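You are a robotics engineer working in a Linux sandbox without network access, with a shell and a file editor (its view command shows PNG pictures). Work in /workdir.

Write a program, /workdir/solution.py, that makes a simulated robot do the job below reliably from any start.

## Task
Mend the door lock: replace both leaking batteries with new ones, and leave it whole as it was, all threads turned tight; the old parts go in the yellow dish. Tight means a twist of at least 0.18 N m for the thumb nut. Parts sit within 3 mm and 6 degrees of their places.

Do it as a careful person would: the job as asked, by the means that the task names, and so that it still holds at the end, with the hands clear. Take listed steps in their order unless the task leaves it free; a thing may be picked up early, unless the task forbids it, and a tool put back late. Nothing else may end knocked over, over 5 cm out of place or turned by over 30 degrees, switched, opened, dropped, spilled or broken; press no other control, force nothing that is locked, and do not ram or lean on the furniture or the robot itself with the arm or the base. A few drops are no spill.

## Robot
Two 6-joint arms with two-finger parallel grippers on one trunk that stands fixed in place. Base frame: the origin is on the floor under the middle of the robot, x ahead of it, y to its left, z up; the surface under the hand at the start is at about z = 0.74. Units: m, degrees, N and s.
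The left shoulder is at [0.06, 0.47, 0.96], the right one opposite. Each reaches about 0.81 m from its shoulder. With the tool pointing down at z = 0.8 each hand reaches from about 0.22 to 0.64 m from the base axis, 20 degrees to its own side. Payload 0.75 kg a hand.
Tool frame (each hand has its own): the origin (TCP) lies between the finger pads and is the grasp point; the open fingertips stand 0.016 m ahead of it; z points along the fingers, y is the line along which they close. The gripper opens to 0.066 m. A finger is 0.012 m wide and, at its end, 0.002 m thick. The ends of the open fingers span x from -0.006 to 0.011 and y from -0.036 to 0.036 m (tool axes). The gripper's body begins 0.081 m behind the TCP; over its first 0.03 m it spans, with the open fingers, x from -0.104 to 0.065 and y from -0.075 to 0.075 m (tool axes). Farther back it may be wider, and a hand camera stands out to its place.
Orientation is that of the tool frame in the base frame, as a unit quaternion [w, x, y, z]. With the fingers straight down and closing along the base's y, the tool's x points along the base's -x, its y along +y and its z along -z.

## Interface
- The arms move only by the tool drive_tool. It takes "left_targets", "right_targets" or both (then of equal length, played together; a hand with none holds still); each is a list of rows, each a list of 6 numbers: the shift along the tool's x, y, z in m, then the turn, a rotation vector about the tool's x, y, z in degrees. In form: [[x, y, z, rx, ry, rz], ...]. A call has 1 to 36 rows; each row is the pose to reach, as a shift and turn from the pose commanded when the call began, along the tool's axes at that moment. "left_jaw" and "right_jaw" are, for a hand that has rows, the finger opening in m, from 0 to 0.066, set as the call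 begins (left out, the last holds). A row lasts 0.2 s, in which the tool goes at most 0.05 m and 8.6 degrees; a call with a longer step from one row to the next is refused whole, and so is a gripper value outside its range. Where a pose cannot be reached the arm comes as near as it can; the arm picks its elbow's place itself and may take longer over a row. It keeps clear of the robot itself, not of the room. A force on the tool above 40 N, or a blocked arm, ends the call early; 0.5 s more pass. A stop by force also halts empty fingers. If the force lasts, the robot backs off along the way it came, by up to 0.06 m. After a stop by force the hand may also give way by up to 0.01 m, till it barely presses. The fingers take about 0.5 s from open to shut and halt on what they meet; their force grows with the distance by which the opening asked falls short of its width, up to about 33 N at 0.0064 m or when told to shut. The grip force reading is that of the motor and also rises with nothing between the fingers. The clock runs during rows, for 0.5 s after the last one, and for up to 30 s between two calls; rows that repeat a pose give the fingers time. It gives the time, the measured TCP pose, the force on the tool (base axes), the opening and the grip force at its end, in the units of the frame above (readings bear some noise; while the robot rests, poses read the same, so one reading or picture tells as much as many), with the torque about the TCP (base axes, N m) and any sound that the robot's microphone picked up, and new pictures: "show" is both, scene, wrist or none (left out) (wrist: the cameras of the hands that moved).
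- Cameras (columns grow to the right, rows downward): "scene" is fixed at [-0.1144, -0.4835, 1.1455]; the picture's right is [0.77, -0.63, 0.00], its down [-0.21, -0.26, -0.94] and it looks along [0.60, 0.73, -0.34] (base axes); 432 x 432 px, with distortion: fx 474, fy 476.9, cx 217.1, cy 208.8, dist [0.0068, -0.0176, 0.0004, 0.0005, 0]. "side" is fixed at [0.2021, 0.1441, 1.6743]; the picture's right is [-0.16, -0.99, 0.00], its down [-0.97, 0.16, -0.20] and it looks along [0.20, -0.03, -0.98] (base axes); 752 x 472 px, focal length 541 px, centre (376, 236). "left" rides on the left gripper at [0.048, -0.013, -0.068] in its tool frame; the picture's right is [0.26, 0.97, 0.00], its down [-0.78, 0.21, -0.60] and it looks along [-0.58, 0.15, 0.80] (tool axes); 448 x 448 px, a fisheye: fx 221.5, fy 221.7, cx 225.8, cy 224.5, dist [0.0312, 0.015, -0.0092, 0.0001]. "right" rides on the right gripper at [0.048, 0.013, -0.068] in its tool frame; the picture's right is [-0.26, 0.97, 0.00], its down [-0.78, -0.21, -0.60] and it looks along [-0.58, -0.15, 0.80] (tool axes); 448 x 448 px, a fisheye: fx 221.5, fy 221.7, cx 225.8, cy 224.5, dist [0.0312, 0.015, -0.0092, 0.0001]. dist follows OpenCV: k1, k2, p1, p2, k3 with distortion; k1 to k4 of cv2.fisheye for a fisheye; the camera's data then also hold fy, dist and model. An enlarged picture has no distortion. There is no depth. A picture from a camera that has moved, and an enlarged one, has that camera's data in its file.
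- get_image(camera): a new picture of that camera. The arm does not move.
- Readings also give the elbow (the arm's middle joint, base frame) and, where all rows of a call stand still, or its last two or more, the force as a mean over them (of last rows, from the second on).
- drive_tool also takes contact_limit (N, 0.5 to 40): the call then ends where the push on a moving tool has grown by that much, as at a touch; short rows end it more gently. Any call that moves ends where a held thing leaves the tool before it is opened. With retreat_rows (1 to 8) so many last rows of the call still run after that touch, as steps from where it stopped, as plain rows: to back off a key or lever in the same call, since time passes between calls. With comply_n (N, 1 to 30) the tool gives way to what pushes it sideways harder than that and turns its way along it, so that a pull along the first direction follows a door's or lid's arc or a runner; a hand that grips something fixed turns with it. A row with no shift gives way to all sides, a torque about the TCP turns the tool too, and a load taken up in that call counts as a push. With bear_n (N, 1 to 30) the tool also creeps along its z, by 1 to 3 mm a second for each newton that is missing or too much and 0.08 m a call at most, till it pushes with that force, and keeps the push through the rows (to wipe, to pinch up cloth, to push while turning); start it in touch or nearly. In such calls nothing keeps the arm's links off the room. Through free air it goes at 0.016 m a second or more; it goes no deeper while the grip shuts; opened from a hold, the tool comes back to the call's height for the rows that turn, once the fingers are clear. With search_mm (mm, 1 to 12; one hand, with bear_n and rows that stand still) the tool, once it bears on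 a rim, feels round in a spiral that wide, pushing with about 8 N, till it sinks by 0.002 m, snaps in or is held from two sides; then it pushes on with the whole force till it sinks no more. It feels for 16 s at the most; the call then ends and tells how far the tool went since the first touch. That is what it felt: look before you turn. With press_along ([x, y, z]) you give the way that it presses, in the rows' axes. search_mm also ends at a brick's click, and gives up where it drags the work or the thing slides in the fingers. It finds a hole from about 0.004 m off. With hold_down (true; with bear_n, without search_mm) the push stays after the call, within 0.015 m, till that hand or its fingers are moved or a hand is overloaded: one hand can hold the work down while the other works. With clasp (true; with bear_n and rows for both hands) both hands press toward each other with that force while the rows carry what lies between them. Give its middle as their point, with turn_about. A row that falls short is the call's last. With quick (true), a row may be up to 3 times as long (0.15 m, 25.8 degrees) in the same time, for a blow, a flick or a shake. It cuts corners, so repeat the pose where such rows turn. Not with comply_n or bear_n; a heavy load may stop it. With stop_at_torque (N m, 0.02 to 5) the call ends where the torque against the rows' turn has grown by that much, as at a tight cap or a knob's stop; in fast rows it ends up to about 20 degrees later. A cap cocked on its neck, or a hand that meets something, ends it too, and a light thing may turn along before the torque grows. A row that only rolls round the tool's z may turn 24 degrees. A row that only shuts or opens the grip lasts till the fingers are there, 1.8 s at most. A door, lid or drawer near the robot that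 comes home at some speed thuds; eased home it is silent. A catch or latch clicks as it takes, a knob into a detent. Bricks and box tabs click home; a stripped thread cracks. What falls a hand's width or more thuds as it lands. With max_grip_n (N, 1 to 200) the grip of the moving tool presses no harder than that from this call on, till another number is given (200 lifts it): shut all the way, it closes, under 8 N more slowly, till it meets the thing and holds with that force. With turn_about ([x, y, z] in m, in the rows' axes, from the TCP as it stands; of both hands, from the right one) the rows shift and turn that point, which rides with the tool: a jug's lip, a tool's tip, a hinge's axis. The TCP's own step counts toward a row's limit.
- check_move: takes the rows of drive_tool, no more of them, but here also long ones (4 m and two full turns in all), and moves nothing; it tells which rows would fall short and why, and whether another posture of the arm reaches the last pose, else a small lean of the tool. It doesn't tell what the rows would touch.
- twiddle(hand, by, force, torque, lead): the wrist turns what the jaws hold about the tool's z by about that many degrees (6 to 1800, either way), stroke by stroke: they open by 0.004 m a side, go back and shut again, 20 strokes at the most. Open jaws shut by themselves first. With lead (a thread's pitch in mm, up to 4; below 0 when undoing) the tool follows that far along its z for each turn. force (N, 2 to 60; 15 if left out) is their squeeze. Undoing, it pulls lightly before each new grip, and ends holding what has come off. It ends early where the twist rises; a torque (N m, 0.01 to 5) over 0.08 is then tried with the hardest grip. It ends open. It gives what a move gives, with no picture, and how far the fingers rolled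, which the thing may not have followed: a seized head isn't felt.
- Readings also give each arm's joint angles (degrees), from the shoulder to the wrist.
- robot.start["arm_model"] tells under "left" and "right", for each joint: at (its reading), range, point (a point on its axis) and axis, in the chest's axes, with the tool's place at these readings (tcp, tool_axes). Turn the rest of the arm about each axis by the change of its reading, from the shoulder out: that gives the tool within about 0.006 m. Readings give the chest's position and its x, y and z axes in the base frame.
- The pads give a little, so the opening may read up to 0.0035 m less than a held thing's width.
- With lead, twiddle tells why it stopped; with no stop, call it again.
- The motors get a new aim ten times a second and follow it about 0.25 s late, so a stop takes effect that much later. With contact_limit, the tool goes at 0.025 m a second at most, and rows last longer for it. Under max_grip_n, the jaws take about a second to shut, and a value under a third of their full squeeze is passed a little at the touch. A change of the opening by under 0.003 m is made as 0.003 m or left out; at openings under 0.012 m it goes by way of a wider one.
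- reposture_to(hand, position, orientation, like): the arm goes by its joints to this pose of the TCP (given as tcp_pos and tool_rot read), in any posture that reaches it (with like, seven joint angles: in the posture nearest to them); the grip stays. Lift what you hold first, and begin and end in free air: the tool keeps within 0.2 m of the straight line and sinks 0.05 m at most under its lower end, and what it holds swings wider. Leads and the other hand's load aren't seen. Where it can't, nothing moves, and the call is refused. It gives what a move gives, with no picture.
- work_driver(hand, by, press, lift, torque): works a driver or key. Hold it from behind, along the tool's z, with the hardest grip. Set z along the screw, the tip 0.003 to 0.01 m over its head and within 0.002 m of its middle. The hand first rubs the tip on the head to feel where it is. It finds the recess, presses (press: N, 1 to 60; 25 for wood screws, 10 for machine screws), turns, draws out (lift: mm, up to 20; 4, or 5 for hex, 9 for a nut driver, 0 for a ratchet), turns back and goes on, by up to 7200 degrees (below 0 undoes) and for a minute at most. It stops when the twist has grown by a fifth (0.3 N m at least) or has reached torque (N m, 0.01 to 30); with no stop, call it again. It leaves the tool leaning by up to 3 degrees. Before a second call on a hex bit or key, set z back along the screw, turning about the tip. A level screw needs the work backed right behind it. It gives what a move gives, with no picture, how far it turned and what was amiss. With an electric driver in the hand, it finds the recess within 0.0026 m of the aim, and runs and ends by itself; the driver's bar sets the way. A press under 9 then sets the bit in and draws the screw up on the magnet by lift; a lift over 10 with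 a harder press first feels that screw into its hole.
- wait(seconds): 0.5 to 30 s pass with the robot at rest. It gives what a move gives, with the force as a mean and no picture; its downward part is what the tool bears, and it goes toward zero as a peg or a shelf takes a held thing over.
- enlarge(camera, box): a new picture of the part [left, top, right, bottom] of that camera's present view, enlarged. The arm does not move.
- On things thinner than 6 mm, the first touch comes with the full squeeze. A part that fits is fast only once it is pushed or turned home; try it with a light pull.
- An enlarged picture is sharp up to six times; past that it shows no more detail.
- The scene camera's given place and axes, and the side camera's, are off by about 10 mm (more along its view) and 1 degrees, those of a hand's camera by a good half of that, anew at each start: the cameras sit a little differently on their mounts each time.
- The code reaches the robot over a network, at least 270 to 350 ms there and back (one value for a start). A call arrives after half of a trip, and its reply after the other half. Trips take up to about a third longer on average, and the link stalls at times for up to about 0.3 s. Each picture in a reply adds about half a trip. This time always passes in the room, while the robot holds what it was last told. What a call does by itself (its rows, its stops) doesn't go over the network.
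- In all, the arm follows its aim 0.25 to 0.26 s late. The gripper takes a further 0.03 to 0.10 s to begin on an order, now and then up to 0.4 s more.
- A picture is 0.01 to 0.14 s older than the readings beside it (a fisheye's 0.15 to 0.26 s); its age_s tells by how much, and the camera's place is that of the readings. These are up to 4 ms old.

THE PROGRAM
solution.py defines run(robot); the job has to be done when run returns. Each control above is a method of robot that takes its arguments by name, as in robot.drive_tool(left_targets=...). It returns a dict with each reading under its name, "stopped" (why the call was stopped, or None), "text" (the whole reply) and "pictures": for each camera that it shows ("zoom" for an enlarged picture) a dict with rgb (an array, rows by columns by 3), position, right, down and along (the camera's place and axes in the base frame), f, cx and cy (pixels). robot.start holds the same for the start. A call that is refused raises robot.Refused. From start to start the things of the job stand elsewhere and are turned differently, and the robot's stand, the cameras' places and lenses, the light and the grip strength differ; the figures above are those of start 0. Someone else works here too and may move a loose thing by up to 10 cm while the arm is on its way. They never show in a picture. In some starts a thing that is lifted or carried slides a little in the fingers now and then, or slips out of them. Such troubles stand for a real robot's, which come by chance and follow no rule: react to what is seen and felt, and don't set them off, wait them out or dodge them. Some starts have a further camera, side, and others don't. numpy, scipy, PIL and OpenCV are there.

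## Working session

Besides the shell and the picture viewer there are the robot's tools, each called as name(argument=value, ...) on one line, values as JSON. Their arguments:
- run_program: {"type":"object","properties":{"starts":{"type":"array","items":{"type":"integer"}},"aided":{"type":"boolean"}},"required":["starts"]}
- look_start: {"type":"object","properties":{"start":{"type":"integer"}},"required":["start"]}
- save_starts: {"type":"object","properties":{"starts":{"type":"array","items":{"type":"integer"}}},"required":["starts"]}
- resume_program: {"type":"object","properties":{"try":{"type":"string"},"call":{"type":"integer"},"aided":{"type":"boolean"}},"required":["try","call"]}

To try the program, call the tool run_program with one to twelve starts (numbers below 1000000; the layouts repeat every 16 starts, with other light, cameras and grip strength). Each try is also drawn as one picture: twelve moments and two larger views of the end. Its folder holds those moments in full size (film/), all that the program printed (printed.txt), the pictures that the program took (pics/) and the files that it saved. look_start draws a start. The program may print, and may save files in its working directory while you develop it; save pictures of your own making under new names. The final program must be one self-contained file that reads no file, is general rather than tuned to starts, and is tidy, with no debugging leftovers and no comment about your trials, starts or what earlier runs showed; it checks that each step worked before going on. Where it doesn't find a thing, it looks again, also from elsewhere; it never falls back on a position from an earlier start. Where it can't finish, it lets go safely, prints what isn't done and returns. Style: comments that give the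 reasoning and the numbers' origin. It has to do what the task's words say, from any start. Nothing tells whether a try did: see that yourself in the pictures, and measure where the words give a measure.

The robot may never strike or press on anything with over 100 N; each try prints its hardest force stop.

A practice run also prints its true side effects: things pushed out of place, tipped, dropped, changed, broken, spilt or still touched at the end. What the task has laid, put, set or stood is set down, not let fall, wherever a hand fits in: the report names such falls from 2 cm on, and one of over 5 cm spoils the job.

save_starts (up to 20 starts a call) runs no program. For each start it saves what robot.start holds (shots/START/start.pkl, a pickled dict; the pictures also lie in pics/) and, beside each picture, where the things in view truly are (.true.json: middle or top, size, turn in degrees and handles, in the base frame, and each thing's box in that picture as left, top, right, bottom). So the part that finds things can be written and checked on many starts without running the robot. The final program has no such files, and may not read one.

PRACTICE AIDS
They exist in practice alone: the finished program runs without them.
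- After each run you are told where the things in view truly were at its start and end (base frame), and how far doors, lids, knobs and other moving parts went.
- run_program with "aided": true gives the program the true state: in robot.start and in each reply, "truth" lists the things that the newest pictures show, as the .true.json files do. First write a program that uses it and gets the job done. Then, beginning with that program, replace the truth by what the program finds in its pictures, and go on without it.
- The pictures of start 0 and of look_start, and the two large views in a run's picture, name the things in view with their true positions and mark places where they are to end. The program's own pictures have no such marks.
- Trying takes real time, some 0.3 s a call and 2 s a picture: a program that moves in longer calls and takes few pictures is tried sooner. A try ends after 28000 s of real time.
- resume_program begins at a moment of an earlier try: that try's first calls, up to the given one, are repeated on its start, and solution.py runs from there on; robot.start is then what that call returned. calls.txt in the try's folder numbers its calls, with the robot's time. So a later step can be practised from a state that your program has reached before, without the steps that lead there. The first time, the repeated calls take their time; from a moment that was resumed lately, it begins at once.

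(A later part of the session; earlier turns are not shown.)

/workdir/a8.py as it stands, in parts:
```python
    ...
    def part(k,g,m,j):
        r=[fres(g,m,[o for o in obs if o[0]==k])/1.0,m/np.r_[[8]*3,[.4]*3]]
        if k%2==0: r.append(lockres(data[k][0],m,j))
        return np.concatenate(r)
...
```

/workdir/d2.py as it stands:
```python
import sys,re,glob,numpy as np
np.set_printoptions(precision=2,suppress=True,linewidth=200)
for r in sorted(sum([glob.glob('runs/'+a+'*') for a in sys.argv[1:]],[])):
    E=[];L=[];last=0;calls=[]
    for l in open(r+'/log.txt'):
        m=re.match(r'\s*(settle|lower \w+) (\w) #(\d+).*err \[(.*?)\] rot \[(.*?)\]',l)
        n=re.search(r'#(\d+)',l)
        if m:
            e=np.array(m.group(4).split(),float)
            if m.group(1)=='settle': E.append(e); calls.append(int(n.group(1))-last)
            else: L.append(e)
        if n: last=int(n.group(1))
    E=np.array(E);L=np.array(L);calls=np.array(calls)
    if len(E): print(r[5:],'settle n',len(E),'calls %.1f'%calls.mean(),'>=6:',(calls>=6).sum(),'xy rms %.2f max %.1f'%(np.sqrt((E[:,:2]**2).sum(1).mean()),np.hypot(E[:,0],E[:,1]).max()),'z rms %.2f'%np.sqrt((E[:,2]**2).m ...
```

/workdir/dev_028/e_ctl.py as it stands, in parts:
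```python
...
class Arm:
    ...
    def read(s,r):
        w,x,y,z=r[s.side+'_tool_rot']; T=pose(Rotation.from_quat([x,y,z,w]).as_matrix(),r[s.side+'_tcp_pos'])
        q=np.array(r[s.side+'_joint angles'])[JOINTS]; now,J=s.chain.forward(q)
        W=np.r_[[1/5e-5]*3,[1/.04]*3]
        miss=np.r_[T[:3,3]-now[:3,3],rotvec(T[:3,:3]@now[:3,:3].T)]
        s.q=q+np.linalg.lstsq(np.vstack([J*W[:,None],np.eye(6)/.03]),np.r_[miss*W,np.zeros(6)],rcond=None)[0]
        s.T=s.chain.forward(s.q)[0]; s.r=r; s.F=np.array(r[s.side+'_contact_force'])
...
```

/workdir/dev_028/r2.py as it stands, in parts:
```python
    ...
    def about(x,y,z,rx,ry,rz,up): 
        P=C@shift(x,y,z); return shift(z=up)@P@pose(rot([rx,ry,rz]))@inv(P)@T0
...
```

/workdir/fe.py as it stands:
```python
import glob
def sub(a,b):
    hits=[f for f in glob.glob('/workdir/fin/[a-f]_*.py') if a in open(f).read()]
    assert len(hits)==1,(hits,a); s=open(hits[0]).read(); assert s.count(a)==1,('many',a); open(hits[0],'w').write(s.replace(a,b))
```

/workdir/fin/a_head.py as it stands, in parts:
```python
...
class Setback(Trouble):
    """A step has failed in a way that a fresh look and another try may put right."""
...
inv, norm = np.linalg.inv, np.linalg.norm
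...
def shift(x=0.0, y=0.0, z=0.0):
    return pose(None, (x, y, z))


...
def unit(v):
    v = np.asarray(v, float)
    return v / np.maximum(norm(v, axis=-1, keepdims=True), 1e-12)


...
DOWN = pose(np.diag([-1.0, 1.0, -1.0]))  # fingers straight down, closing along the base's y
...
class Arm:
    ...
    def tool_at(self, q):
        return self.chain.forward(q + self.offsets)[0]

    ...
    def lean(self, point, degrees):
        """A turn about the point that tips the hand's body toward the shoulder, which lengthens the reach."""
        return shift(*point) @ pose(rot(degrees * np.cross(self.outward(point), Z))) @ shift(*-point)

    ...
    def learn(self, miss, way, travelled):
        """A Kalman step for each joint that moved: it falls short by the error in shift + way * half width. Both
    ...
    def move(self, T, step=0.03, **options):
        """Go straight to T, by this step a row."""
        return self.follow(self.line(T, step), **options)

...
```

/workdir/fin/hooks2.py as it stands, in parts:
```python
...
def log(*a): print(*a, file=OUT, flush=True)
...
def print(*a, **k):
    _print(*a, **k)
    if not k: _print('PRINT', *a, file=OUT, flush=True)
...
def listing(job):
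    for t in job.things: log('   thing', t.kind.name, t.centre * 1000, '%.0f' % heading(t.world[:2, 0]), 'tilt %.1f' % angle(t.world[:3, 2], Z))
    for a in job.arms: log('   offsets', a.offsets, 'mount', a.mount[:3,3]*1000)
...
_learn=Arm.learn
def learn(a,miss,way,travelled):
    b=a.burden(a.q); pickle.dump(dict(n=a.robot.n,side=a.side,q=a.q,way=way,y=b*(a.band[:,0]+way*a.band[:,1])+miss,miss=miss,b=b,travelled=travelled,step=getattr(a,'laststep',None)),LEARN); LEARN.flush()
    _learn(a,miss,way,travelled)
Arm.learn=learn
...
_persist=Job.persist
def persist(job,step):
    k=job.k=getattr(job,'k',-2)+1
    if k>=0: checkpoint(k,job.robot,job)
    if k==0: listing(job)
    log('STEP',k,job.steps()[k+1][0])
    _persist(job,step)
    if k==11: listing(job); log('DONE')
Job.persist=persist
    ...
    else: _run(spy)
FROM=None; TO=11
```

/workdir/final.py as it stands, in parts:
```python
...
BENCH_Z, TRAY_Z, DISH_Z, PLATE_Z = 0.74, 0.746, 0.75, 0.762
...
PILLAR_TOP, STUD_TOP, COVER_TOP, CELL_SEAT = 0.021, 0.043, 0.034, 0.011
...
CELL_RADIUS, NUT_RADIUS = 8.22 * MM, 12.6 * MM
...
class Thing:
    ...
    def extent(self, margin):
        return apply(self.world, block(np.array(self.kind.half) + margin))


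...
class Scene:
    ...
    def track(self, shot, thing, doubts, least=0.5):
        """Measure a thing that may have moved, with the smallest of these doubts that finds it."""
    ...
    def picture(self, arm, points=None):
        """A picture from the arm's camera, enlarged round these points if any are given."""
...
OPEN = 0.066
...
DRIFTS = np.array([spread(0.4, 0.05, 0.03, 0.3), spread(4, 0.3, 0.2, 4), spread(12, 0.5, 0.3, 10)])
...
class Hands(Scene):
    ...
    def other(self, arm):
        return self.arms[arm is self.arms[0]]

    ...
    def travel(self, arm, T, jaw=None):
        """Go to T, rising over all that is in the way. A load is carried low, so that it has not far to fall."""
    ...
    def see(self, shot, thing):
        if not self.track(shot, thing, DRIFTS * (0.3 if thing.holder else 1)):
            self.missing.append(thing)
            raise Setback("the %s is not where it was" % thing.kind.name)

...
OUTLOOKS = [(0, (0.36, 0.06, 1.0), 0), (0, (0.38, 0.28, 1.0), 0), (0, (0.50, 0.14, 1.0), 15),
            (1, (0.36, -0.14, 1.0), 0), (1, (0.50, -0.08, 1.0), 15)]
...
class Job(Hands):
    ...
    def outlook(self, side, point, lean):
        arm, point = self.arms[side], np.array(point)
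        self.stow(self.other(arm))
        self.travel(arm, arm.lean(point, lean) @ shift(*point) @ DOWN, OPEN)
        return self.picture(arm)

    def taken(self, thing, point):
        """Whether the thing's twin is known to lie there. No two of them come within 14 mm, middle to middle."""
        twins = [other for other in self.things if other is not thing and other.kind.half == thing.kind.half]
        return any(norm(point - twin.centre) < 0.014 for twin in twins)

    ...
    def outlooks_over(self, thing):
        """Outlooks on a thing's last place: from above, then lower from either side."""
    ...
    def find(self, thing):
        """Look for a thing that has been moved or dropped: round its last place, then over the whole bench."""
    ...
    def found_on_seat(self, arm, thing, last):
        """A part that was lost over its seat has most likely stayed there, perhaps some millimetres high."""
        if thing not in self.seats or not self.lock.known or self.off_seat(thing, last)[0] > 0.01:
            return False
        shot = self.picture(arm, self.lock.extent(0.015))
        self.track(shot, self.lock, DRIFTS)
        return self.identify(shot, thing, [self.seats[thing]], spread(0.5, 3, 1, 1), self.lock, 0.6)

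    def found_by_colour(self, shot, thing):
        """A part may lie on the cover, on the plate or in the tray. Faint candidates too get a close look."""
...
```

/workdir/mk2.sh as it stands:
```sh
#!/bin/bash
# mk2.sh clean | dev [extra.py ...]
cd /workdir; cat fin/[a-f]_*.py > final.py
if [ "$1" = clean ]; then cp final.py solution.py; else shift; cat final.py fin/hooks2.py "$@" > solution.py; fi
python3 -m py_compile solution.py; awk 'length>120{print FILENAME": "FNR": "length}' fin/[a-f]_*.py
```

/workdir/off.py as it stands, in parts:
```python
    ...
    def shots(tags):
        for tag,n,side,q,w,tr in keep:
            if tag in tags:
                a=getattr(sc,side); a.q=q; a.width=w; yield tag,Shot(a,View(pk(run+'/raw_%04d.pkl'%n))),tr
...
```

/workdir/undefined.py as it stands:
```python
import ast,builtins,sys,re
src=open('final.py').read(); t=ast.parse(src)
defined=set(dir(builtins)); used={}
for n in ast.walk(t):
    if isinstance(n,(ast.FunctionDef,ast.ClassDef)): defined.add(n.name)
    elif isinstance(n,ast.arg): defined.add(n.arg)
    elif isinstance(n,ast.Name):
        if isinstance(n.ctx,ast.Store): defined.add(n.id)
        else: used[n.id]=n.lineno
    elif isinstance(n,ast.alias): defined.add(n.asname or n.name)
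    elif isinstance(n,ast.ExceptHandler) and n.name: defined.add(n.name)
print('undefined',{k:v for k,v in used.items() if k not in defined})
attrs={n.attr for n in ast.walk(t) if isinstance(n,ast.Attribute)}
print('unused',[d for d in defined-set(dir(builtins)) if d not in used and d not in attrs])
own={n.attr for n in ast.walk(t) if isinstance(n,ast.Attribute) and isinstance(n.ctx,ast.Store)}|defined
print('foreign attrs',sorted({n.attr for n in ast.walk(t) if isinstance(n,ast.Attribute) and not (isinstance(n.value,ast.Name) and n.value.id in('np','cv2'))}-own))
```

```bash
cd /workdir; awk '/STEP 6/,/STEP 9/' runs/033_start26/log.txt | cut -c1-200
```

```text
STEP 6 put in a fresh cell
   cheapest 7.73 ['right', 180, 5, -25]
   see #238 r tray       share 0.60 n 41 chi 3 moved [ 0.3 -2.1  1.3] [-0.  -0.2 -0.1]
   see #238 r tray       share 0.62 n 41 chi 1 moved [ 0.5 -2.9  0.2] [-0.  -0.  -0.3]
   see #238 r cell rest  share 0.95 n 95 chi 10 moved [-3.5 -1.7 -1.1] [ 0.3 -0.2 -0. ]
   see #238 r fresh cell share 0.81 n 74 chi 2 moved [-0.7 -0.1  0.4] [ 0.   0.5 -0.4]
   cheapest 7.64 ['right', 0, -5, -25]
   see #240 r fresh cell share 0.75 n 74 chi 7 moved [-0.5  1.6  0.9] [ 0.1 -0.1 -0.1]
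    settle r #244 t 588 p [526.2  -8.4 784.1] err [ 0.6 -0.4 -0.1] rot [-0.1 -0.2 -0.2] w 27.7 F [-14.8, -14.1, 0.9] q6 -69
lower True r #245 t 590 p [531.6  -2.8 766.3] err [-1.   0.   0.1] rot [ 0.   0.3 -0.2] w 27.7 F [-10.7, -9.6, -0.7] q6 -69
lower True r #247 t 593 p [531.9  -2.5 764.6] err [-1.3 -0.1  0.1] rot [-0.1  0.1  0.4] w 20.1 F [-0.6, 0.9, 1.2] q6 -70
      shut r #248 t 595 p [532.1  -2.5 764.7]  w 15.6 F [3.0, 2.5, 0.8] q6 -70
lifts True r #249 t 598 p [530.7  -4.4 773.5]  w 15.6 F [-9.0, -9.1, -1.8] q6 -70
   see #251 r fresh cell share 0.83 n 39 chi 2 moved [-0.6  0.1  1.1] [-0.  -0.5 -0.5]
      probe fresh cell  0.83 [-0.6  0.1  1.1] [-0.  -0.5 -0.5] obj 39
   see #251 r fresh cell share 0.83 n 39 chi 2 moved [-0.6  0.1  1.1] [-0.  -0.5 -0.5]
   cheapest 1.77 [[0.378, 0.038, 0.746], 90, 0]
   see #253 r fresh cell share 0.91 n 38 chi 1 moved [-0.1  0.   0.2] [-0.   0.9 -0.4]
      probe fresh cell  0.91 [-0.1  0.   0.2] [-0.   0.9 -0.4] obj 2
lower False r #257 t 614 p [379.4  43.2 771.2] err [1.7 2.6 5.8] rot [ 0.3 -0.2  0. ] w 15.6 F [-16.9, -22.8, 1.8] q6 -37
   see #260 r fresh cell share 0.86 n 74 chi 1 moved [0.2 0.4 0.3] [-0.   0.5  0.4]
   cheapest 0.36 ['left', 0, 0, 0]
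   see #263 l tray       share 0.87 n 62 chi 1 moved [0.9 1.  0.3] [ 0.1  0.2 -0.2]
   see #263 l yellow dish share 0.85 n 116 chi 2 moved [-0.8 -0.7 -0.1] [-0.1  0.1 -0.1]
   see #263 l fresh cell share 0.86 n 74 chi 4 moved [ 2.1  0.1 -0.2] [ 0.1 -0.2  0.1]
   cheapest 0.36 ['left', 0, 0, 0]
   see #265 l fresh cell share 0.89 n 74 chi 10 moved [-1.6 -0.4  0.8] [-0.   0.5  0.1]
    settle l #266 t 640 p [379.7  44.  784.4] err [ 0.4 -0.4 -0.4] rot [ 0.  -0.  -0.1] w 27.4 F [4.8, -5.9, -1.3] q6 144
lower True l #268 t 644 p [379.4  44.2 763.3] err [ 0.1 -0.1 -1.5] rot [0.2 0.1 0.1] w 27.4 F [3.6, -3.5, -1.8] q6 144
      shut l #269 t 646 p [379.4  43.9 763.4]  w 15.6 F [6.5, -10.2, 0.4] q6 144
lifts True l #270 t 648 p [380.8  41.6 779. ]  w 15.6 F [8.9, -12.6, -1.4] q6 144
   see #272 l fresh cell share 0.92 n 39 chi 1 moved [-0.2 -0.1  0.3] [0.  1.9 0.4]
      probe fresh cell  0.92 [-0.2 -0.1  0.3] [0.  1.9 0.4] obj 14
   see #272 l fresh cell share 0.92 n 39 chi 1 moved [-0.2 -0.1  0.3] [0.  1.9 0.4]
   see #274 l fresh cell share 0.78 n 39 chi 1 moved [-0.1 -0.   0.2] [-0.  -0.3  0.4]
      probe fresh cell  0.78 [-0.1 -0.   0.2] [-0.  -0.3  0.4] obj 6
   see #275 l lock       share 0.88 n 486 chi 5 moved [-0.3 -2.8  0. ] [-0.2  0.1 -0.7]
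    settle l #276 t 661 p [368.4 174.3 829.4] err [ 0.  -0.7  0.4] rot [-0.3 -0.1  0.1] w 15.6 F [4.7, -5.1, -1.7] q6 8
    settle l #278 t 664 p [367.9 174.6 801.9] err [-0.6 -0.4 -1.1] rot [ 0.  -0.1  0. ] w 15.6 F [-2.4, 2.0, -2.0] q6 8
   see #279 l fresh cell share 0.80 n 39 chi 1 moved [-0.1 -0.   0.2] [-0.  -0.   0.4]
      probe fresh cell  0.80 [-0.1 -0.   0.2] [-0.  -0.   0.4] obj 4
   see #280 l lock       share 0.91 n 357 chi 2 moved [-0.5 -0.3  0.3] [ 0.1 -0.1 -0. ]
    settle l #283 t 671 p [369.4 175.1 802.6] err [ 0.8 -0.3 -0.5] rot [ 0.3 -0.3 -0.4] w 15.6 F [-6.3, 5.7, -1.9] q6 8
      push l #284 t 673 p [368.5 174.9 792.6] err [-0.1 -0.5 -2. ] rot [ 0.3  0.1 -0.2] w 15.6 F [2.5, -1.1, 5.6] q6 8
      push l #285 t 675 p [368.1 175.6 784.3] err [-0.6  0.2 -0.3] rot [ 0.4  0.3 -0.1] w 15.6 F [-0.1, 0.2, 9.7] q6 8
   #286 drive_tool: None ['heard: snap']
      push l #286 t 678 p [368.6 175.1 782. ] err [-0.1 -0.3  5.6] rot [ 0.2  0.  -0.1] w 15.6 F [-3.4, 4.4, 22.9] q6 8
   see #291 l lock       share 0.88 n 479 chi 2 moved [0.4 0.4 0.1] [ 0.2 -0.1  0.1]
   see #291 l fresh cell share 0.84 n 58 chi 1 moved [ 0.4 -0.2  0.7] [ 0.   1.  -0.5]
      probe fresh cell seated 0.84 [ 0.4 -0.2  0.7] [ 0.   1.  -0.5] obj 25
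CHECKPOINT 7 call 291
STEP 7 put in a fresh cell
   cheapest 7.52 ['right', 0, 20, 15]
   see #294 r tray       share 0.46 n 37 chi 2 moved [ 0.8 -2.4  0.6] [-0.1 -0.1  0. ]
   see #294 r tray       share 0.49 n 37 chi 1 moved [ 1.  -3.5  0.2] [-0.  -0.  -0.2]
   see #294 r cell rest  share 0.72 n 70 chi 1 moved [-0.7 -0.5 -0.9] [-0.2  0.1 -0.1]
   see #294 r fresh cell share 0.86 n 74 chi 5 moved [ 0.9 -0.7  0.5] [ 0.  -0.1  1.4]
   cheapest 7.27 ['right', 0, 20, 15]
   see #296 r fresh cell share 0.84 n 85 chi 8 moved [-0.5  1.1  1.5] [0.1 0.6 0.6]
    settle r #299 t 722 p [585.7 -80.9 778.1] err [0.4 0.1 1.7] rot [ 0.3 -0.1 -0.3] w 27.4 F [-13.2, -8.1, -1.3] q6 119
lower True r #300 t 725 p [591.6 -75.1 757.2] err [ 0.9 -0.5 -1.1] rot [ 0. -0. -0.] w 27.4 F [8.8, 5.7, -3.5] q6 120
      shut r #301 t 727 p [591.3 -74.9 757.6]  w 15.6 F [3.3, 0.9, 0.6] q6 120
lifts True r #302 t 730 p [591.  -75.1 773.6]  w 15.6 F [-0.1, -1.3, -1.9] q6 120
   see #304 r fresh cell share 0.80 n 37 chi 4 moved [-0.8  0.2 -1.1] [-0.   2.8  0.1]
      probe fresh cell  0.80 [-0.8  0.2 -1.1] [-0.   2.8  0.1] obj 426
   see #304 r fresh cell share 0.80 n 37 chi 4 moved [-0.8  0.2 -1.1] [-0.   2.8  0.1]
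   cheapest 2.14 [[0.427, 0.063, 0.746], 270, 0]
   see #306 r fresh cell share 0.77 n 37 chi 0 moved [0.  0.1 0.2] [-0.  -0.2  0. ]
      probe fresh cell  0.77 [0.  0.1 0.2] [-0.  -0.2  0. ] obj 1
lower True r #310 t 744 p [427.1  56.3 765.7] err [0.3 1.3 2.9] rot [ 0.2 -0.1  0. ] w 15.6 F [-17.2, -18.6, 1.8] q6 132
   see #313 r fresh cell share 0.88 n 73 chi 2 moved [ 0.2 -0.4  1.7] [ 0.   0.  -0.8]
   cheapest 0.11 ['left', 0, 0, 0]
   see #317 l tray       share 0.83 n 52 chi 1 moved [-0.7 -1.2  0.8] [-0.   0.2  0.3]
   see #317 l cell rest  share 0.98 n 98 chi 1 moved [-1.2  0.4  0.4] [-0.1 -0.  -0. ]
   see #317 l yellow dish share 0.79 n 106 chi 4 moved [ 0.9  1.  -0.4] [ 0.  -0.2  0.4]
   see #317 l fresh cell share 0.00 n 74 chi 0 moved [ 0.  0. -0.] [ 0. -0. -0.]
   see #317 l fresh cell share 0.00 n 74 chi 0 moved [-0.   0.1 -0. ] [ 0. -0. -0.]
   see #317 l fresh cell share 0.32 n 46 chi 29 moved [ 20.7 -55.9   0. ] [ -0.    0.  -27.6]
PRINT Trying again, as there is no sign of the fresh cell.
   spots fresh cell [[361.0, 168.0, 804.0, -36], [363.0, 62.0, 804.0, 148]]
   see #322 l fresh cell share 0.90 n 73 chi 3 moved [ -1.2   5.6 -18.3] [ 0.   0.8 -0.3]
   FOUND fresh cell [363.51 172.55 786.04] None
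   cheapest 3.02 ['left', 0, 0, 0]
   see #324 l tray       share 0.88 n 82 chi 3 moved [-3.5 -1.3 -0.4] [-0.2  0.2  0. ]
   see #324 l cell rest  share 0.99 n 21 chi 0 moved [-0.2  0.   0.2] [-0.  0. -0.]
   see #324 l fresh cell share 0.89 n 65 chi 17 moved [-1.1  3.6 -6.5] [-0.  -0.5 -0.2]
   cheapest 4.25 ['left', 0, 0, 0]
   see #326 l fresh cell share 0.78 n 47 chi 12 moved [ 0.6  1.  -4.6] [-0.   1.   0.2]
    settle l #328 t 790 p [367.4 176.7 807. ] err [ 0.2 -0.1  1. ] rot [0.1 0.1 0.1] w 27.4 F [-1.1, 2.5, -0.3] q6 7
lower True l #329 t 792 p [368.  177.1 785.5] err [ 0.8  0.3 -0.5] rot [0.1 0.  0.2] w 27.4 F [-6.5, 5.6, -2.1] q6 7
      shut l #330 t 794 p [368.1 176.7 785.8]  w 15.6 F [-0.5, -1.2, 0.0] q6 7
   #331 drive_tool: None ['heard: pop']
lifts True l #331 t 797 p [370.3 174.5 800.5]  w 15.6 F [4.0, -4.0, -2.4] q6 7
   see #333 l fresh cell share 0.80 n 41 chi 5 moved [ 0.2 -0.1 -1.8] [0.  0.9 0.6]
      probe fresh cell  0.80 [ 0.2 -0.1 -1.8] [0.  0.9 0.6] obj 510
   see #333 l fresh cell share 0.80 n 41 chi 5 moved [ 0.2 -0.1 -1.8] [0.  0.9 0.6]
   see #335 l fresh cell share 0.86 n 41 chi 0 moved [ 0.1  0.  -0.1] [0.  0.6 0.2]
      probe fresh cell  0.86 [ 0.1  0.  -0.1] [0.  0.6 0.2] obj 1
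   see #336 l lock       share 0.84 n 471 chi 5 moved [-0.8 -2.1 -0.1] [-0.2  0.1  0.1]
    settle l #337 t 805 p [345.4 145.3 831.3] err [-0.6  0.3 -0.8] rot [-0.   0.1 -0.1] w 15.6 F [3.2, -4.0, -3.1] q6 13
    settle l #339 t 808 p [345.8 144.6 806.8] err [-0.3 -0.4  0.7] rot [ 0.1 -0.1 -0.2] w 15.6 F [-2.6, 1.7, -1.9] q6 13
   see #340 l fresh cell share 0.83 n 41 chi 0 moved [-0.  0. -0.] [0.  0.7 0.2]
      probe fresh cell  0.83 [-0.  0. -0.] [0.  0.7 0.2] obj 2
   see #341 l lock       share 0.80 n 370 chi 2 moved [ 0.3 -0.3 -0.3] [-0.1  0.1 -0.1]
    settle l #341 t 808 p [345.9 144.6 807. ] err [ 0.2 -0.3  0.9] rot [ 0.  -0.1 -0.1] w 15.6 F [-2.6, 1.7, -1.9] q6 13
      push l #342 t 812 p [346.  144.9 798.3] err [ 0.2 -0.  -0.7] rot [ 0.2  0.  -0.2] w 15.6 F [2.5, -3.0, 4.6] q6 13
      push l #343 t 814 p [345.6 145.2 790.4] err [-0.2  0.3  0.1] rot [ 0.1  0.1 -0.1] w 15.6 F [-0.8, 0.4, 9.8] q6 13
   #344 drive_tool: None ['heard: snap']
      push l #344 t 816 p [345.8 145.3 786.9] err [-0.1  0.4  4.5] rot [-0.1 -0.  -0.1] w 15.6 F [-0.7, 2.9, 16.5] q6 13
      push l #345 t 819 p [346.1 144.9 785.4] err [0.2 0.  6.5] rot [ 0.  -0.2 -0.1] w 15.6 F [-12.4, 15.8, 20.2] q6 13
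   see #350 l lock       share 0.81 n 462 chi 1 moved [-0.2  0.5  0.1] [0.1 0.1 0.1]
   see #350 l fresh cell share 0.83 n 59 chi 1 moved [ 0.4 -0.2  0.7] [-0.   0.6 -0.3]
      probe fresh cell seated 0.83 [ 0.4 -0.2  0.7] [-0.   0.6 -0.3] obj 14
CHECKPOINT 8 call 350
STEP 8 put on the strap
   cheapest 0.12 ['left', 0, 0, 0]
   see #352 l tray       share 0.75 n 68 chi 1 moved [ 0.3 -0.8  0.3] [ 0.  -0.1 -0.2]
   see #352 l cell rest  share 0.93 n 118 chi 2 moved [-1.3  0.1  1.2] [-0.1  0.1  0. ]
   see #352 l strap      share 0.94 n 168 chi 1 moved [-0.3  0.4 -0.8] [-0.1  0.   0.4]
   cheapest 0.12 ['left', 0, 0, 0]
   see #354 l strap      share 0.93 n 168 chi 1 moved [ 0.   0.2 -0.3] [-0.1  0.   0.2]
    settle l #360 t 847 p [487.4 135.  785.1] err [-0.3  0.1  2.8] rot [-0.   0.2  0. ] w 26.6 F [-2.0, 0.3, -0.4] q6 -48
lower True l #361 t 849 p [488.1 135.1 762.9] err [0.6 0.2 0.6] rot [0.  0.1 0. ] w 26.6 F [-10.9, 7.9, -1.3] q6 -48
      shut l #362 t 851 p [488.7 134.7 763.4]  w 14.8 F [1.7, -1.4, -1.0] q6 -48
lifts True l #363 t 854 p [488.9 135.1 774.7]  w 14.8 F [14.1, -11.8, -2.9] q6 -48
   see #365 l strap      share 0.89 n 101 chi 0 moved [ 0.1 -0.  -0.2] [0.  0.  0.1]
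      probe strap  0.89 [ 0.1 -0.  -0.2] [0.  0.  0.1] obj 4
   see #367 l strap      share 0.86 n 102 chi 0 moved [-0.2 -0.  -0.4] [-0.  -1.3 -0.1]
      probe strap  0.86 [-0.2 -0.  -0.4] [-0.  -1.3 -0.1] obj 6
   see #368 l lock       share 0.79 n 137 chi 2 moved [-0.2 -0.8 -1.2] [-0.2 -0.1  0. ]
    settle l #371 t 866 p [353.  159.1 835.7] err [ 0.5 -0.1  1.1] rot [-0.2 -0.2  0.1] w 14.8 F [-2.0, 3.4, -0.8] q6 -79
    settle l #373 t 870 p [352.8 158.9 829.3] err [ 0.3 -0.3  2.7] rot [-0.2 -0.3 -0.2] w 14.8 F [-2.3, 2.6, 0.9] q6 -80
   see #374 l strap      share 0.83 n 102 chi 0 moved [-0.2 -0.  -0.5] [ 0.  -1.4 -0.1]
      probe strap  0.83 [-0.2 -0.  -0.5] [ 0.  -1.4 -0.1] obj 8
   see #375 l lock       share 0.64 n 136 chi 1 moved [ 0.2 -0.5 -0.3] [ 0.  -0.  -0.1]
    settle l #377 t 874 p [352.  159.3 827. ] err [-0.2 -0.1  0.4] rot [ 0.1  0.1 -0. ] w 14.8 F [-2.7, 4.3, -0.4] q6 -79
      push l #378 t 877 p [353.  158.7 818.5] err [ 0.7 -0.6 -0.5] rot [ 0.2 -0.1 -0.1] w 14.8 F [1.5, -0.3, 4.4] q6 -79
      push l #379 t 879 p [352.8 158.2 810.2] err [ 0.6 -1.2 -0.4] rot [-0.  -0.  -0.2] w 14.8 F [1.5, -2.0, 5.4] q6 -80
      push l #380 t 881 p [352.9 158.3 802.1] err [ 0.6 -1.1 -0. ] rot [ 0.  -0.  -0.3] w 14.8 F [2.0, -1.4, 4.3] q6 -80
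   see #385 l lock       share 0.71 n 316 chi 1 moved [-0.2 -0.2  0.5] [-0.1 -0.1 -0.2]
   see #385 l strap      share 0.94 n 147 chi 1 moved [ 0.6  0.6 -0. ] [0.  0.4 0.1]
      probe strap seated 0.94 [ 0.6  0.6 -0. ] [0.  0.4 0.1] obj 59
CHECKPOINT 9 call 385
STEP 9 put on the cover
```

View /workdir/runs/033_start26/film.png

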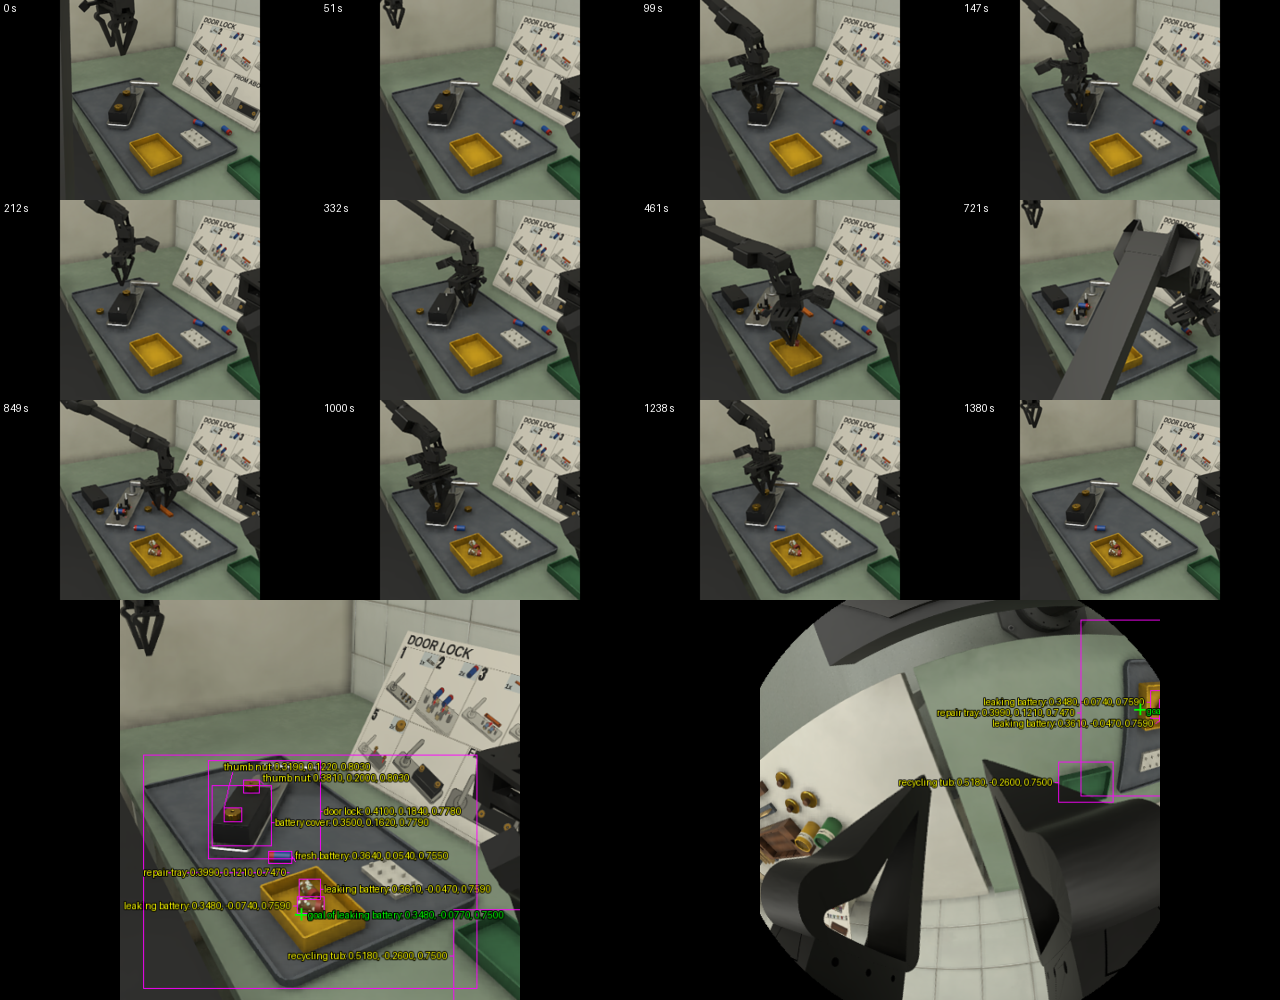

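```bash
cd /workdir; python3 d2.py 029 033; grep -h -E 'WIGGLE|trim' runs/033_*/log.txt | cut -c1-150; for r in $(ls runs | grep '^033'); do echo == $r; grep -E 'settled twist|STEP 1[01]|turn False' runs/$r/log.txt | cut -c1-150 | awk '{ if ($1=="settled") printf "%s ", $3; else if ($1=="turn") printf "[stop q6 %s] ", $NF; else printf "\n%s: ", $2 } END {print ""}'; done
cat > d3.py <<'E'
import sys,pickle,glob,numpy as np
from scipy.optimize import minimize
np.set_printoptions(precision=3,suppress=True,linewidth=200)
def load(p):
    f=open(p,'rb'); out=[]
    while True:
        try: out.append(pickle.load(f))
        except EOFError: return out
runs=[load(p) for a in sys.argv[1:] for p in sorted(glob.glob('runs/%s*/learn.pkl'%a))]
SAG=np.array([0,-1.45,-.35,0,0,0]);HP=np.array([.18,1.25,.47,.12,.17,.2])
def replay(j,g0,g1,q0,r,clip=1,ret=False):
    E=[];TR=[]
    for R in runs:
        for side in('left','right'):
            x=np.array([SAG[j],HP[j]]);P=np.diag([.5*HP[j],.2*HP[j]])**2
            for d in R:
                if d['side']!=side or not d['way'][j]: continue
                h=d['b'][j]*np.array([1,d['way'][j]]); e=d['y'][j]-h@x; E.append(e);TR.append(d['travelled'])
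                P=P+np.diag([g0,g1])**2*(1+d['travelled']**2)*HP[j]**2+np.diag([q0**2,0])
                k=P@h/(h@P@h+r*r); x=x+k*np.clip(e,-clip,clip); P=P-np.outer(k,h@P); x[1]=np.clip(x[1],.4*HP[j],1.7*HP[j])
    E=np.array(E)
    return (E,np.array(TR)) if ret else np.abs(E).clip(0,1).mean()
for j in range(6):
    print(j,'now %.3f'%replay(j,.03,.01,.04,.1),'static %.3f'%replay(j,0,0,0,1e3),*['%s %.3f'%(p,replay(j,*p)) for p in [(.01,.004,.02,.1),(.003,.001,.02,.15),(.003,.001,.01,.2),(0,0,.02,.2),(0,0,.005,.2)]])
for j in range(6):
    for R in runs:
        D=[d for d in R if d['side']=='left' and d['way'][j]]
        A=np.array([d['b'][j]*np.array([1,d['way'][j]]) for d in D]);y=np.array([d['y'][j] for d in D])
        x=np.linalg.lstsq(A,y,rcond=None)[0]; print(x,'%.2f'%np.abs(y-A@x).mean(),end=' | ')
    print()
E
python3 d3.py 033
```

```text
029_start30 settle n 65 calls 2.2 >=6: 8 xy rms 0.64 max 1.7 z rms 1.40 min -3.7 max 6.9 | lower xy rms 1.72 max 3.7 z min -3.6
029_start50 settle n 65 calls 2.0 >=6: 4 xy rms 0.56 max 1.3 z rms 1.30 min -1.8 max 7.0 | lower xy rms 1.12 max 2.5 z min -1.8
033_start25 settle n 60 calls 1.7 >=6: 0 xy rms 0.56 max 1.2 z rms 0.91 min -1.6 max 2.1 | lower xy rms 1.39 max 2.8 z min -1.2
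033_start26 settle n 62 calls 1.8 >=6: 1 xy rms 0.58 max 1.3 z rms 1.02 min -1.5 max 2.8 | lower xy rms 1.22 max 3.1 z min -1.6
033_start27 settle n 61 calls 1.5 >=6: 0 xy rms 0.59 max 1.4 z rms 0.83 min -1.7 max 1.8 | lower xy rms 1.12 max 2.2 z min -1.8
033_start28 settle n 62 calls 1.3 >=6: 0 xy rms 0.54 max 1.1 z rms 0.87 min -1.4 max 1.7 | lower xy rms 0.90 max 1.7 z min -1.2
      trim l #185 t 425 p [376.6 307.9 783.5] err [ 0.3 -0.3  0.5] rot [-0.4  0.2  0.5] w 27.8 F [-3.6, 1.2, -2.3] q6 26
      trim l #211 t 478 p [374.7 270.4 782.7] err [ 0.   0.4 -0.3] rot [ 0.4  0.5 -0. ] w 27.5 F [-3.2, 2.4, -0.3] q6 31
      trim l #191 t 439 p [369.1 174.5 782.6] err [-1.1  0.4  0. ] rot [ 0.2  0.5 -0. ] w 27.7 F [1.5, -3.0, 0.0] q6 8
      trim l #216 t 489 p [347.4 143.7 782.3] err [ 0.1  0.4 -0.2] rot [-0.1 -0.   0.1] w 27.4 F [0.3, -0.4, -2.5] q6 13
      trim l #184 t 424 p [373.  165.9 782.2] err [-0.4  0.1 -0.8] rot [-0.   0.1 -0.1] w 27.8 F [1.9, -2.7, -0.3] q6 64
      trim l #210 t 474 p [385.  129.4 783. ] err [ 0.4 -0.   0.3] rot [-0.1 -0.4  0. ] w 27.5 F [-2.6, 3.6, -1.1] q6 66
      trim l #183 t 419 p [336.3 259.4 782. ] err [-0.2 -0.2 -0.5] rot [ 0.1  0.2 -0.3] w 27.9 F [3.6, -3.1, -0.6] q6 53
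      trim l #208 t 470 p [344.6 222.1 782.1] err [-0.2 -0.1 -0.3] rot [-0.2  0.2  0.4] w 27.6 F [-2.4, 2.2, -2.2] q6 56
== 033_start25

10: [stop q6 135] [stop q6 137] 0.26 0.28 
11: [stop q6 128] [stop q6 132] 0.39 
== 033_start26

10: [stop q6 123] [stop q6 153] 0.28 
11: [stop q6 130] [stop q6 138] 0.20 0.37 
== 033_start27

10: [stop q6 132] [stop q6 140] 0.27 
11: [stop q6 132] [stop q6 136] 0.22 0.29 
== 033_start28

10: [stop q6 130] [stop q6 140] 0.21 0.35 
11: [stop q6 127] [stop q6 156] 0.28 
0 now 0.097 static 0.098 (0.01, 0.004, 0.02, 0.1) 0.093 (0.003, 0.001, 0.02, 0.15) 0.090 (0.003, 0.001, 0.01, 0.2) 0.091 (0, 0, 0.02, 0.2) 0.091 (0, 0, 0.005, 0.2) 0.092
1 now 0.190 static 0.251 (0.01, 0.004, 0.02, 0.1) 0.189 (0.003, 0.001, 0.02, 0.15) 0.187 (0.003, 0.001, 0.01, 0.2) 0.196 (0, 0, 0.02, 0.2) 0.206 (0, 0, 0.005, 0.2) 0.232
2 now 0.201 static 0.201 (0.01, 0.004, 0.02, 0.1) 0.194 (0.003, 0.001, 0.02, 0.15) 0.185 (0.003, 0.001, 0.01, 0.2) 0.184 (0, 0, 0.02, 0.2) 0.183 (0, 0, 0.005, 0.2) 0.186
3 now 0.133 static 0.149 (0.01, 0.004, 0.02, 0.1) 0.129 (0.003, 0.001, 0.02, 0.15) 0.131 (0.003, 0.001, 0.01, 0.2) 0.136 (0, 0, 0.02, 0.2) 0.133 (0, 0, 0.005, 0.2) 0.139
4 now 0.163 static 0.214 (0.01, 0.004, 0.02, 0.1) 0.158 (0.003, 0.001, 0.02, 0.15) 0.157 (0.003, 0.001, 0.01, 0.2) 0.158 (0, 0, 0.02, 0.2) 0.158 (0, 0, 0.005, 0.2) 0.160
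5 now 0.211 static 0.246 (0.01, 0.004, 0.02, 0.1) 0.207 (0.003, 0.001, 0.02, 0.15) 0.205 (0.003, 0.001, 0.01, 0.2) 0.215 (0, 0, 0.02, 0.2) 0.210 (0, 0, 0.005, 0.2) 0.223
[-0.022  0.151] 0.11 | [-0.043  0.13 ] 0.09 | [0.042 0.11 ] 0.09 | [-0.037  0.176] 0.07 | 
[-1.292  1.341] 0.26 | [-1.322  1.274] 0.28 | [-1.352  1.28 ] 0.30 | [-1.257  1.338] 0.24 | 
[-0.377  0.461] 0.20 | [-0.446  0.446] 0.19 | [-0.363  0.409] 0.17 | [-0.485  0.415] 0.14 | 
[0.073 0.15 ] 0.19 | [0.014 0.124] 0.13 | [0.028 0.098] 0.11 | [0.001 0.093] 0.14 | 
[0.126 0.261] 0.16 | [0.176 0.229] 0.16 | [0.205 0.241] 0.16 | [0.121 0.28 ] 0.13 | 
[-0.221  0.157] 0.24 | [-0.172  0.119] 0.23 | [-0.095  0.2  ] 0.24 | [-0.095  0.188] 0.25 | 
```

```bash
cd /workdir; sed -i 's/for p in \[(.01,.004,.02,.1).*\]\])$/for p in [(.003,.001,.02,.15),(0,0,.03,.15),(0,0,.04,.15),(0,0,.06,.15),(0,0,.09,.15)]])/' d3.py; python3 d3.py 033 | head -6; grep -n "learn(\|def taken\|self.taken\|def outlook\|self.outlook(" fin/[a-f]_*.py
```

```text
0 now 0.097 static 0.098 (0.003, 0.001, 0.02, 0.15) 0.090 (0, 0, 0.03, 0.15) 0.089 (0, 0, 0.04, 0.15) 0.089 (0, 0, 0.06, 0.15) 0.089 (0, 0, 0.09, 0.15) 0.090
1 now 0.190 static 0.251 (0.003, 0.001, 0.02, 0.15) 0.187 (0, 0, 0.03, 0.15) 0.188 (0, 0, 0.04, 0.15) 0.183 (0, 0, 0.06, 0.15) 0.179 (0, 0, 0.09, 0.15) 0.177
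2 now 0.201 static 0.201 (0.003, 0.001, 0.02, 0.15) 0.185 (0, 0, 0.03, 0.15) 0.183 (0, 0, 0.04, 0.15) 0.184 (0, 0, 0.06, 0.15) 0.186 (0, 0, 0.09, 0.15) 0.189
3 now 0.133 static 0.149 (0.003, 0.001, 0.02, 0.15) 0.131 (0, 0, 0.03, 0.15) 0.131 (0, 0, 0.04, 0.15) 0.132 (0, 0, 0.06, 0.15) 0.133 (0, 0, 0.09, 0.15) 0.135
4 now 0.163 static 0.214 (0.003, 0.001, 0.02, 0.15) 0.157 (0, 0, 0.03, 0.15) 0.159 (0, 0, 0.04, 0.15) 0.160 (0, 0, 0.06, 0.15) 0.162 (0, 0, 0.09, 0.15) 0.167
5 now 0.211 static 0.246 (0.003, 0.001, 0.02, 0.15) 0.205 (0, 0, 0.03, 0.15) 0.204 (0, 0, 0.04, 0.15) 0.204 (0, 0, 0.06, 0.15) 0.206 (0, 0, 0.09, 0.15) 0.210
fin/a_head.py:330:            self.learn(path[-1] - self.q, way, norm((self.q - start)[:3]))
fin/a_head.py:333:    def learn(self, miss, way, travelled):
fin/a_head.py:379:                self.learn(goal - self.q, way, 0)
fin/f_job.py:73:    def outlook(self, side, point, lean):
fin/f_job.py:79:    def taken(self, thing, point):
fin/f_job.py:89:            if not drawn and not self.taken(thing, point) and (floor <= TRAY_Z or self.over_lock(point)):
fin/f_job.py:104:        if found and self.taken(thing, thing.centre):
fin/f_job.py:123:            shots.append(self.outlook(*outlook))
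fin/f_job.py:140:    def outlooks_over(self, thing):
fin/f_job.py:154:            shot = self.outlook(*outlook)
```

```bash
cd /workdir; cat > e3.py <<'E'
from fe import sub
sub('''self.learn(path[-1] - self.q, way, norm((self.q - start)[:3]))''','''self.learn(path[-1] - self.q, way)''')
sub('''self.learn(goal - self.q, way, 0)''','''self.learn(goal - self.q, way)''')
sub('''        start, way, aims = self.q, np.zeros(6), []
        for before, after in zip([start] + path[:-1], path):''','''        way, aims = np.zeros(6), []
        for before, after in zip([self.q] + path[:-1], path):''')
sub('''    def learn(self, miss, way, travelled):
        """A Kalman step for each joint that moved: it falls short by the error in shift + way * half width. Both
        change with the posture more than the burden tells, so the doubt grows with the degrees travelled."""
''','''    def learn(self, miss, way):
        """A Kalman step for each joint that moved: it falls short by the error in shift + way * half width. A joint
        comes to rest with a scatter of 0.15 degrees, and its shift wanders by a third of that from move to move."""
''')
sub('''            P += np.diag([0.03, 0.01]) ** 2 * (1 + travelled ** 2) * self.HALF_PLAY[j] ** 2 + np.diag([0.04 ** 2, 0])
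            gain = P @ h / (h @ P @ h + 0.1 ** 2)
''','''            P[0, 0] += 0.05 ** 2
            gain = P @ h / (h @ P @ h + 0.15 ** 2)
''')
sub('''HALF_PLAY = np.array([0.18, 1.25, 0.47, 0.12, 0.17, 0.2])''','''HALF_PLAY = np.array([0.16, 1.28, 0.45, 0.12, 0.22, 0.18])''')
sub('''SAG = np.array([0.0, -1.45, -0.35, 0.0, 0.0, 0.0])''','''SAG = np.array([0.0, -1.4, -0.4, 0.0, 0.0, 0.0])''')

sub('''    def colours(self, points):''','''    @property
    def camera(self):
        return self.arm.tool_at(self.q) @ self.arm.mount

    def colours(self, points):''')
sub('''        mount = self.arm.mount
        camera = self.arm.tool_at(self.q) @ mount
''','''        mount, camera = self.arm.mount, self.camera
''')
sub('''        best[norm(anchors - anchors[i], axis=1) < 1.6 * max(kind.half)] = 0
''','''        # The next place lies at least 0.8 widths away, which a twin that touches this one still does.
        best[norm(anchors - anchors[i], axis=1) < 1.6 * (kind.half[1] or kind.half[0])] = 0
''')
sub('''    def outlook(self, side, point, lean):
''','''    def outlook(self, side, point, lean, enlarged=None):
''')
sub('''        self.travel(arm, arm.lean(point, lean) @ shift(*point) @ DOWN, OPEN)
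        return self.picture(arm)
''','''        self.travel(arm, arm.lean(point, lean) @ shift(*point) @ DOWN, OPEN)
        return self.picture(arm, enlarged)
''')
sub('''    def taken(self, thing, point):
        """Whether the thing's twin is known to lie there. No two of them come within 14 mm, middle to middle."""
        twins = [other for other in self.things if other is not thing and other.kind.half == thing.kind.half]
        return any(norm(point - twin.centre) < 0.014 for twin in twins)
''','''    def taken(self, shot, thing, point):
        """Whether what shows there is the thing's twin. No two of them come within 14 mm, middle to middle. One
        picture tells distance poorly, so a twin anywhere along the line of sight counts too."""
        sight = unit(point - shot.camera[:3, 3])
        twins = np.array([other.centre - point for other in self.things
                          if other is not thing and other.kind.half == thing.kind.half]).reshape(-1, 3)
        return ((norm(twins, axis=1) < 0.014) | (norm(np.cross(twins, sight), axis=1) < CELL_RADIUS)).any()
''')
sub('''not self.taken(thing, point) and (floor''','''not self.taken(shots[-1], thing, point) and (floor''')
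sub('''self.taken(thing, thing.centre)''','''self.taken(shot, thing, thing.centre)''')
sub('''            if (i < len(near) and self.found_on_seat(shot.arm, thing, last) or self.found_by_colour(shot, thing)
''','''            if (i < len(near) and self.found_on_seat(shot.arm, thing, last) or self.found_by_colour(shot, thing, last)
''')
sub('''    def found_by_colour(self, shot, thing):
        """A part may lie on the cover, on the plate or in the tray. Faint candidates too get a close look."""
        floors = ([PLATE_Z + COVER_TOP, PLATE_Z] if thing in self.seats else []) + [TRAY_Z]
        for floor in floors:
''','''    def found_by_colour(self, shot, thing, last):
        """A part may lie in the tray, on the plate or on the cover; the floor nearest to its last height is searched
        first. Faint candidates too get a close look."""
        floors = [TRAY_Z] + ([PLATE_Z, PLATE_Z + COVER_TOP] if thing in self.seats else [])
        height = TRAY_Z if last is None else last[2, 3] - thing.kind.half[2]
        for floor in sorted(floors, key=lambda z: abs(z - height)):
''')
sub('''    def steps(self):
        """The job in its order, each step with the words for it."""
        stages = [("take off a", self.lay_aside, self.nuts),
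                  ("take off the", self.lay_aside, (self.cover, self.strap)),
                  ("put in the dish a", self.throw_out, self.old),
                  ("put in a", self.install, self.new),
                  ("put on the", self.install, (self.strap, self.cover)),
                  ("put on and tighten a", self.install, self.nuts)]
        return [("find the things on the bench", self.survey)] + [
            (words + " " + part.kind.name, partial(step, part)) for words, step, parts in stages for part in parts]
''','''    def count(self, host, cells, step):
        """See both cells in the lock or the dish at once, as twins look alike and someone else is about. One that is
        not there is searched for, and on the next attempt its step is done again."""
        for cell in cells:
            if cell.holder is not host:
                self.persist(partial(step, cell))
        shot = self.outlook(*(self.outlooks_over(host) + OUTLOOKS)[0], host.extent(0.015))
        self.see(shot, host)
        for cell in cells:
            if not self.track(shot, cell, 0.3 * DRIFTS):
                self.find(cell)
        if any(cell.holder is not host for cell in cells):
            raise Setback("a %s is not where it was put" % cells[0].kind.name)

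    def steps(self):
        """The job in its order, each step with the words for it."""
        def each(words, step, parts):
            return [(words % part.kind.name, partial(step, part)) for part in parts]

        return [("find the things on the bench", self.survey),
                *each("take off a %s", self.lay_aside, self.nuts),
                *each("take off the %s", self.lay_aside, (self.cover, self.strap)),
                *each("put a %s in the dish", self.throw_out, self.old),
                *each("put in a %s", self.install, self.new),
                ("count the fresh cells in the lock", partial(self.count, self.lock, self.new, self.install)),
                *each("put on the %s", self.install, (self.strap, self.cover)),
                *each("put on and tighten a %s", self.install, self.nuts),
                ("count the leaking cells in the dish", partial(self.count, self.dish, self.old, self.throw_out))]
''')
E
python3 e3.py
python3 - <<'E'
s=open('/workdir/fin/hooks2.py').read()
s=s.replace("def learn(a,miss,way,travelled):","def learn(a,miss,way):").replace("travelled=travelled","travelled=0").replace("_learn(a,miss,way,travelled)","_learn(a,miss,way)")
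s=s.replace("""def persist(job,step):
    k=job.k""","""DEPTH=[0]
def persist(job,step):
    if DEPTH[0]: log('REDO'); return _persist(job,step)
    k=job.k""")
s=s.replace("""    _persist(job,step)
    if k==11: listing(job); log('DONE')""","""    DEPTH[0]=1
    try: _persist(job,step)
    finally: DEPTH[0]=0
    if k==13: listing(job); log('DONE')""").replace("FROM=None; TO=11","FROM=None; TO=13")
open('/workdir/fin/hooks2.py','w').write(s)
E
grep -n CHECKPOINT runs/033_start26/log.txt
cat > t2.py <<'E'
FROM=('033_start26',7); TO=8
E
./mk2.sh dev t2.py; python3 undefined.py | head -2
```

```text
44:CHECKPOINT 0 call 22
114:CHECKPOINT 1 call 84
167:CHECKPOINT 2 call 144
185:CHECKPOINT 3 call 165
204:CHECKPOINT 4 call 184
230:CHECKPOINT 5 call 210
256:CHECKPOINT 6 call 235
307:CHECKPOINT 7 call 291
370:CHECKPOINT 8 call 350
399:CHECKPOINT 9 call 385
428:CHECKPOINT 10 call 415
502:CHECKPOINT 11 call 508
undefined {}
unused ['_', 'run']
```

resume_program(try="033_start26", call=291)

```text
start 26: the program ran to its end; ended at 859 s after 66 calls; force stops 0; side effects: none; picture: runs/034_start26/film.png
truly, at the start (base frame, m): door lock middle [0.413, 0.183, 0.778], turned -126.0 degrees; battery cover middle [0.354, 0.158, 0.779], turned -126.0 degrees; fresh battery middle [0.535, -0.005, 0.754], turned -156.0 degrees; fresh battery middle [0.589, -0.073, 0.748], turned 175.0 degrees; thumb nut middle [0.383, 0.198, 0.803], turned -126.0 degrees; thumb nut middle [0.324, 0.118, 0.803], turned -126.0 degrees; yellow dish top [0.346, -0.075, 0.75], turned -87.0 degrees; yellow dish middle [0.346, -0.075, 0.758], turned -87.0 degrees; repair tray middle [0.398, 0.122, 0.747], turned -87.0 degrees; cell rest middle [0.481, -0.064, 0.753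], turned -87.0 degrees; leaflet middle [0.738, 0.1, 0.873], turned -85.0 degrees; recycling tub middle [0.518, -0.26, 0.75], turned -90.0 degrees
truly, at the end (base frame, m): door lock middle [0.41, 0.184, 0.778], turned -128.0 degrees; battery strap middle [0.484, 0.134, 0.75], turned -87.0 degrees; battery cover middle [0.302, 0.309, 0.763], turned -88.0 degrees; fresh battery middle [0.362, 0.175, 0.773], turned 52.0 degrees; fresh battery middle [0.339, 0.145, 0.774], turned 49.0 degrees; thumb nut middle [0.437, 0.146, 0.753], turned -53.0 degrees; thumb nut middle [0.29, 0.21, 0.753], turned -66.0 degrees; leaking battery middle [0.348, -0.073, 0.759], turned -134.0 degrees; leaking battery middle [0.36, -0.046, 0.759], turned -178.0 degrees; yellow dish top [0.347, -0.076, 0.75], turned -87.0 degrees; recycling tub middle [0.518, -0.26, 0.75], turned -90.0 degrees; repair tray middle [0.398, 0.122, 0.747], turned -87.0 degrees
Trying again, as there is no sign of the fresh cell.
```

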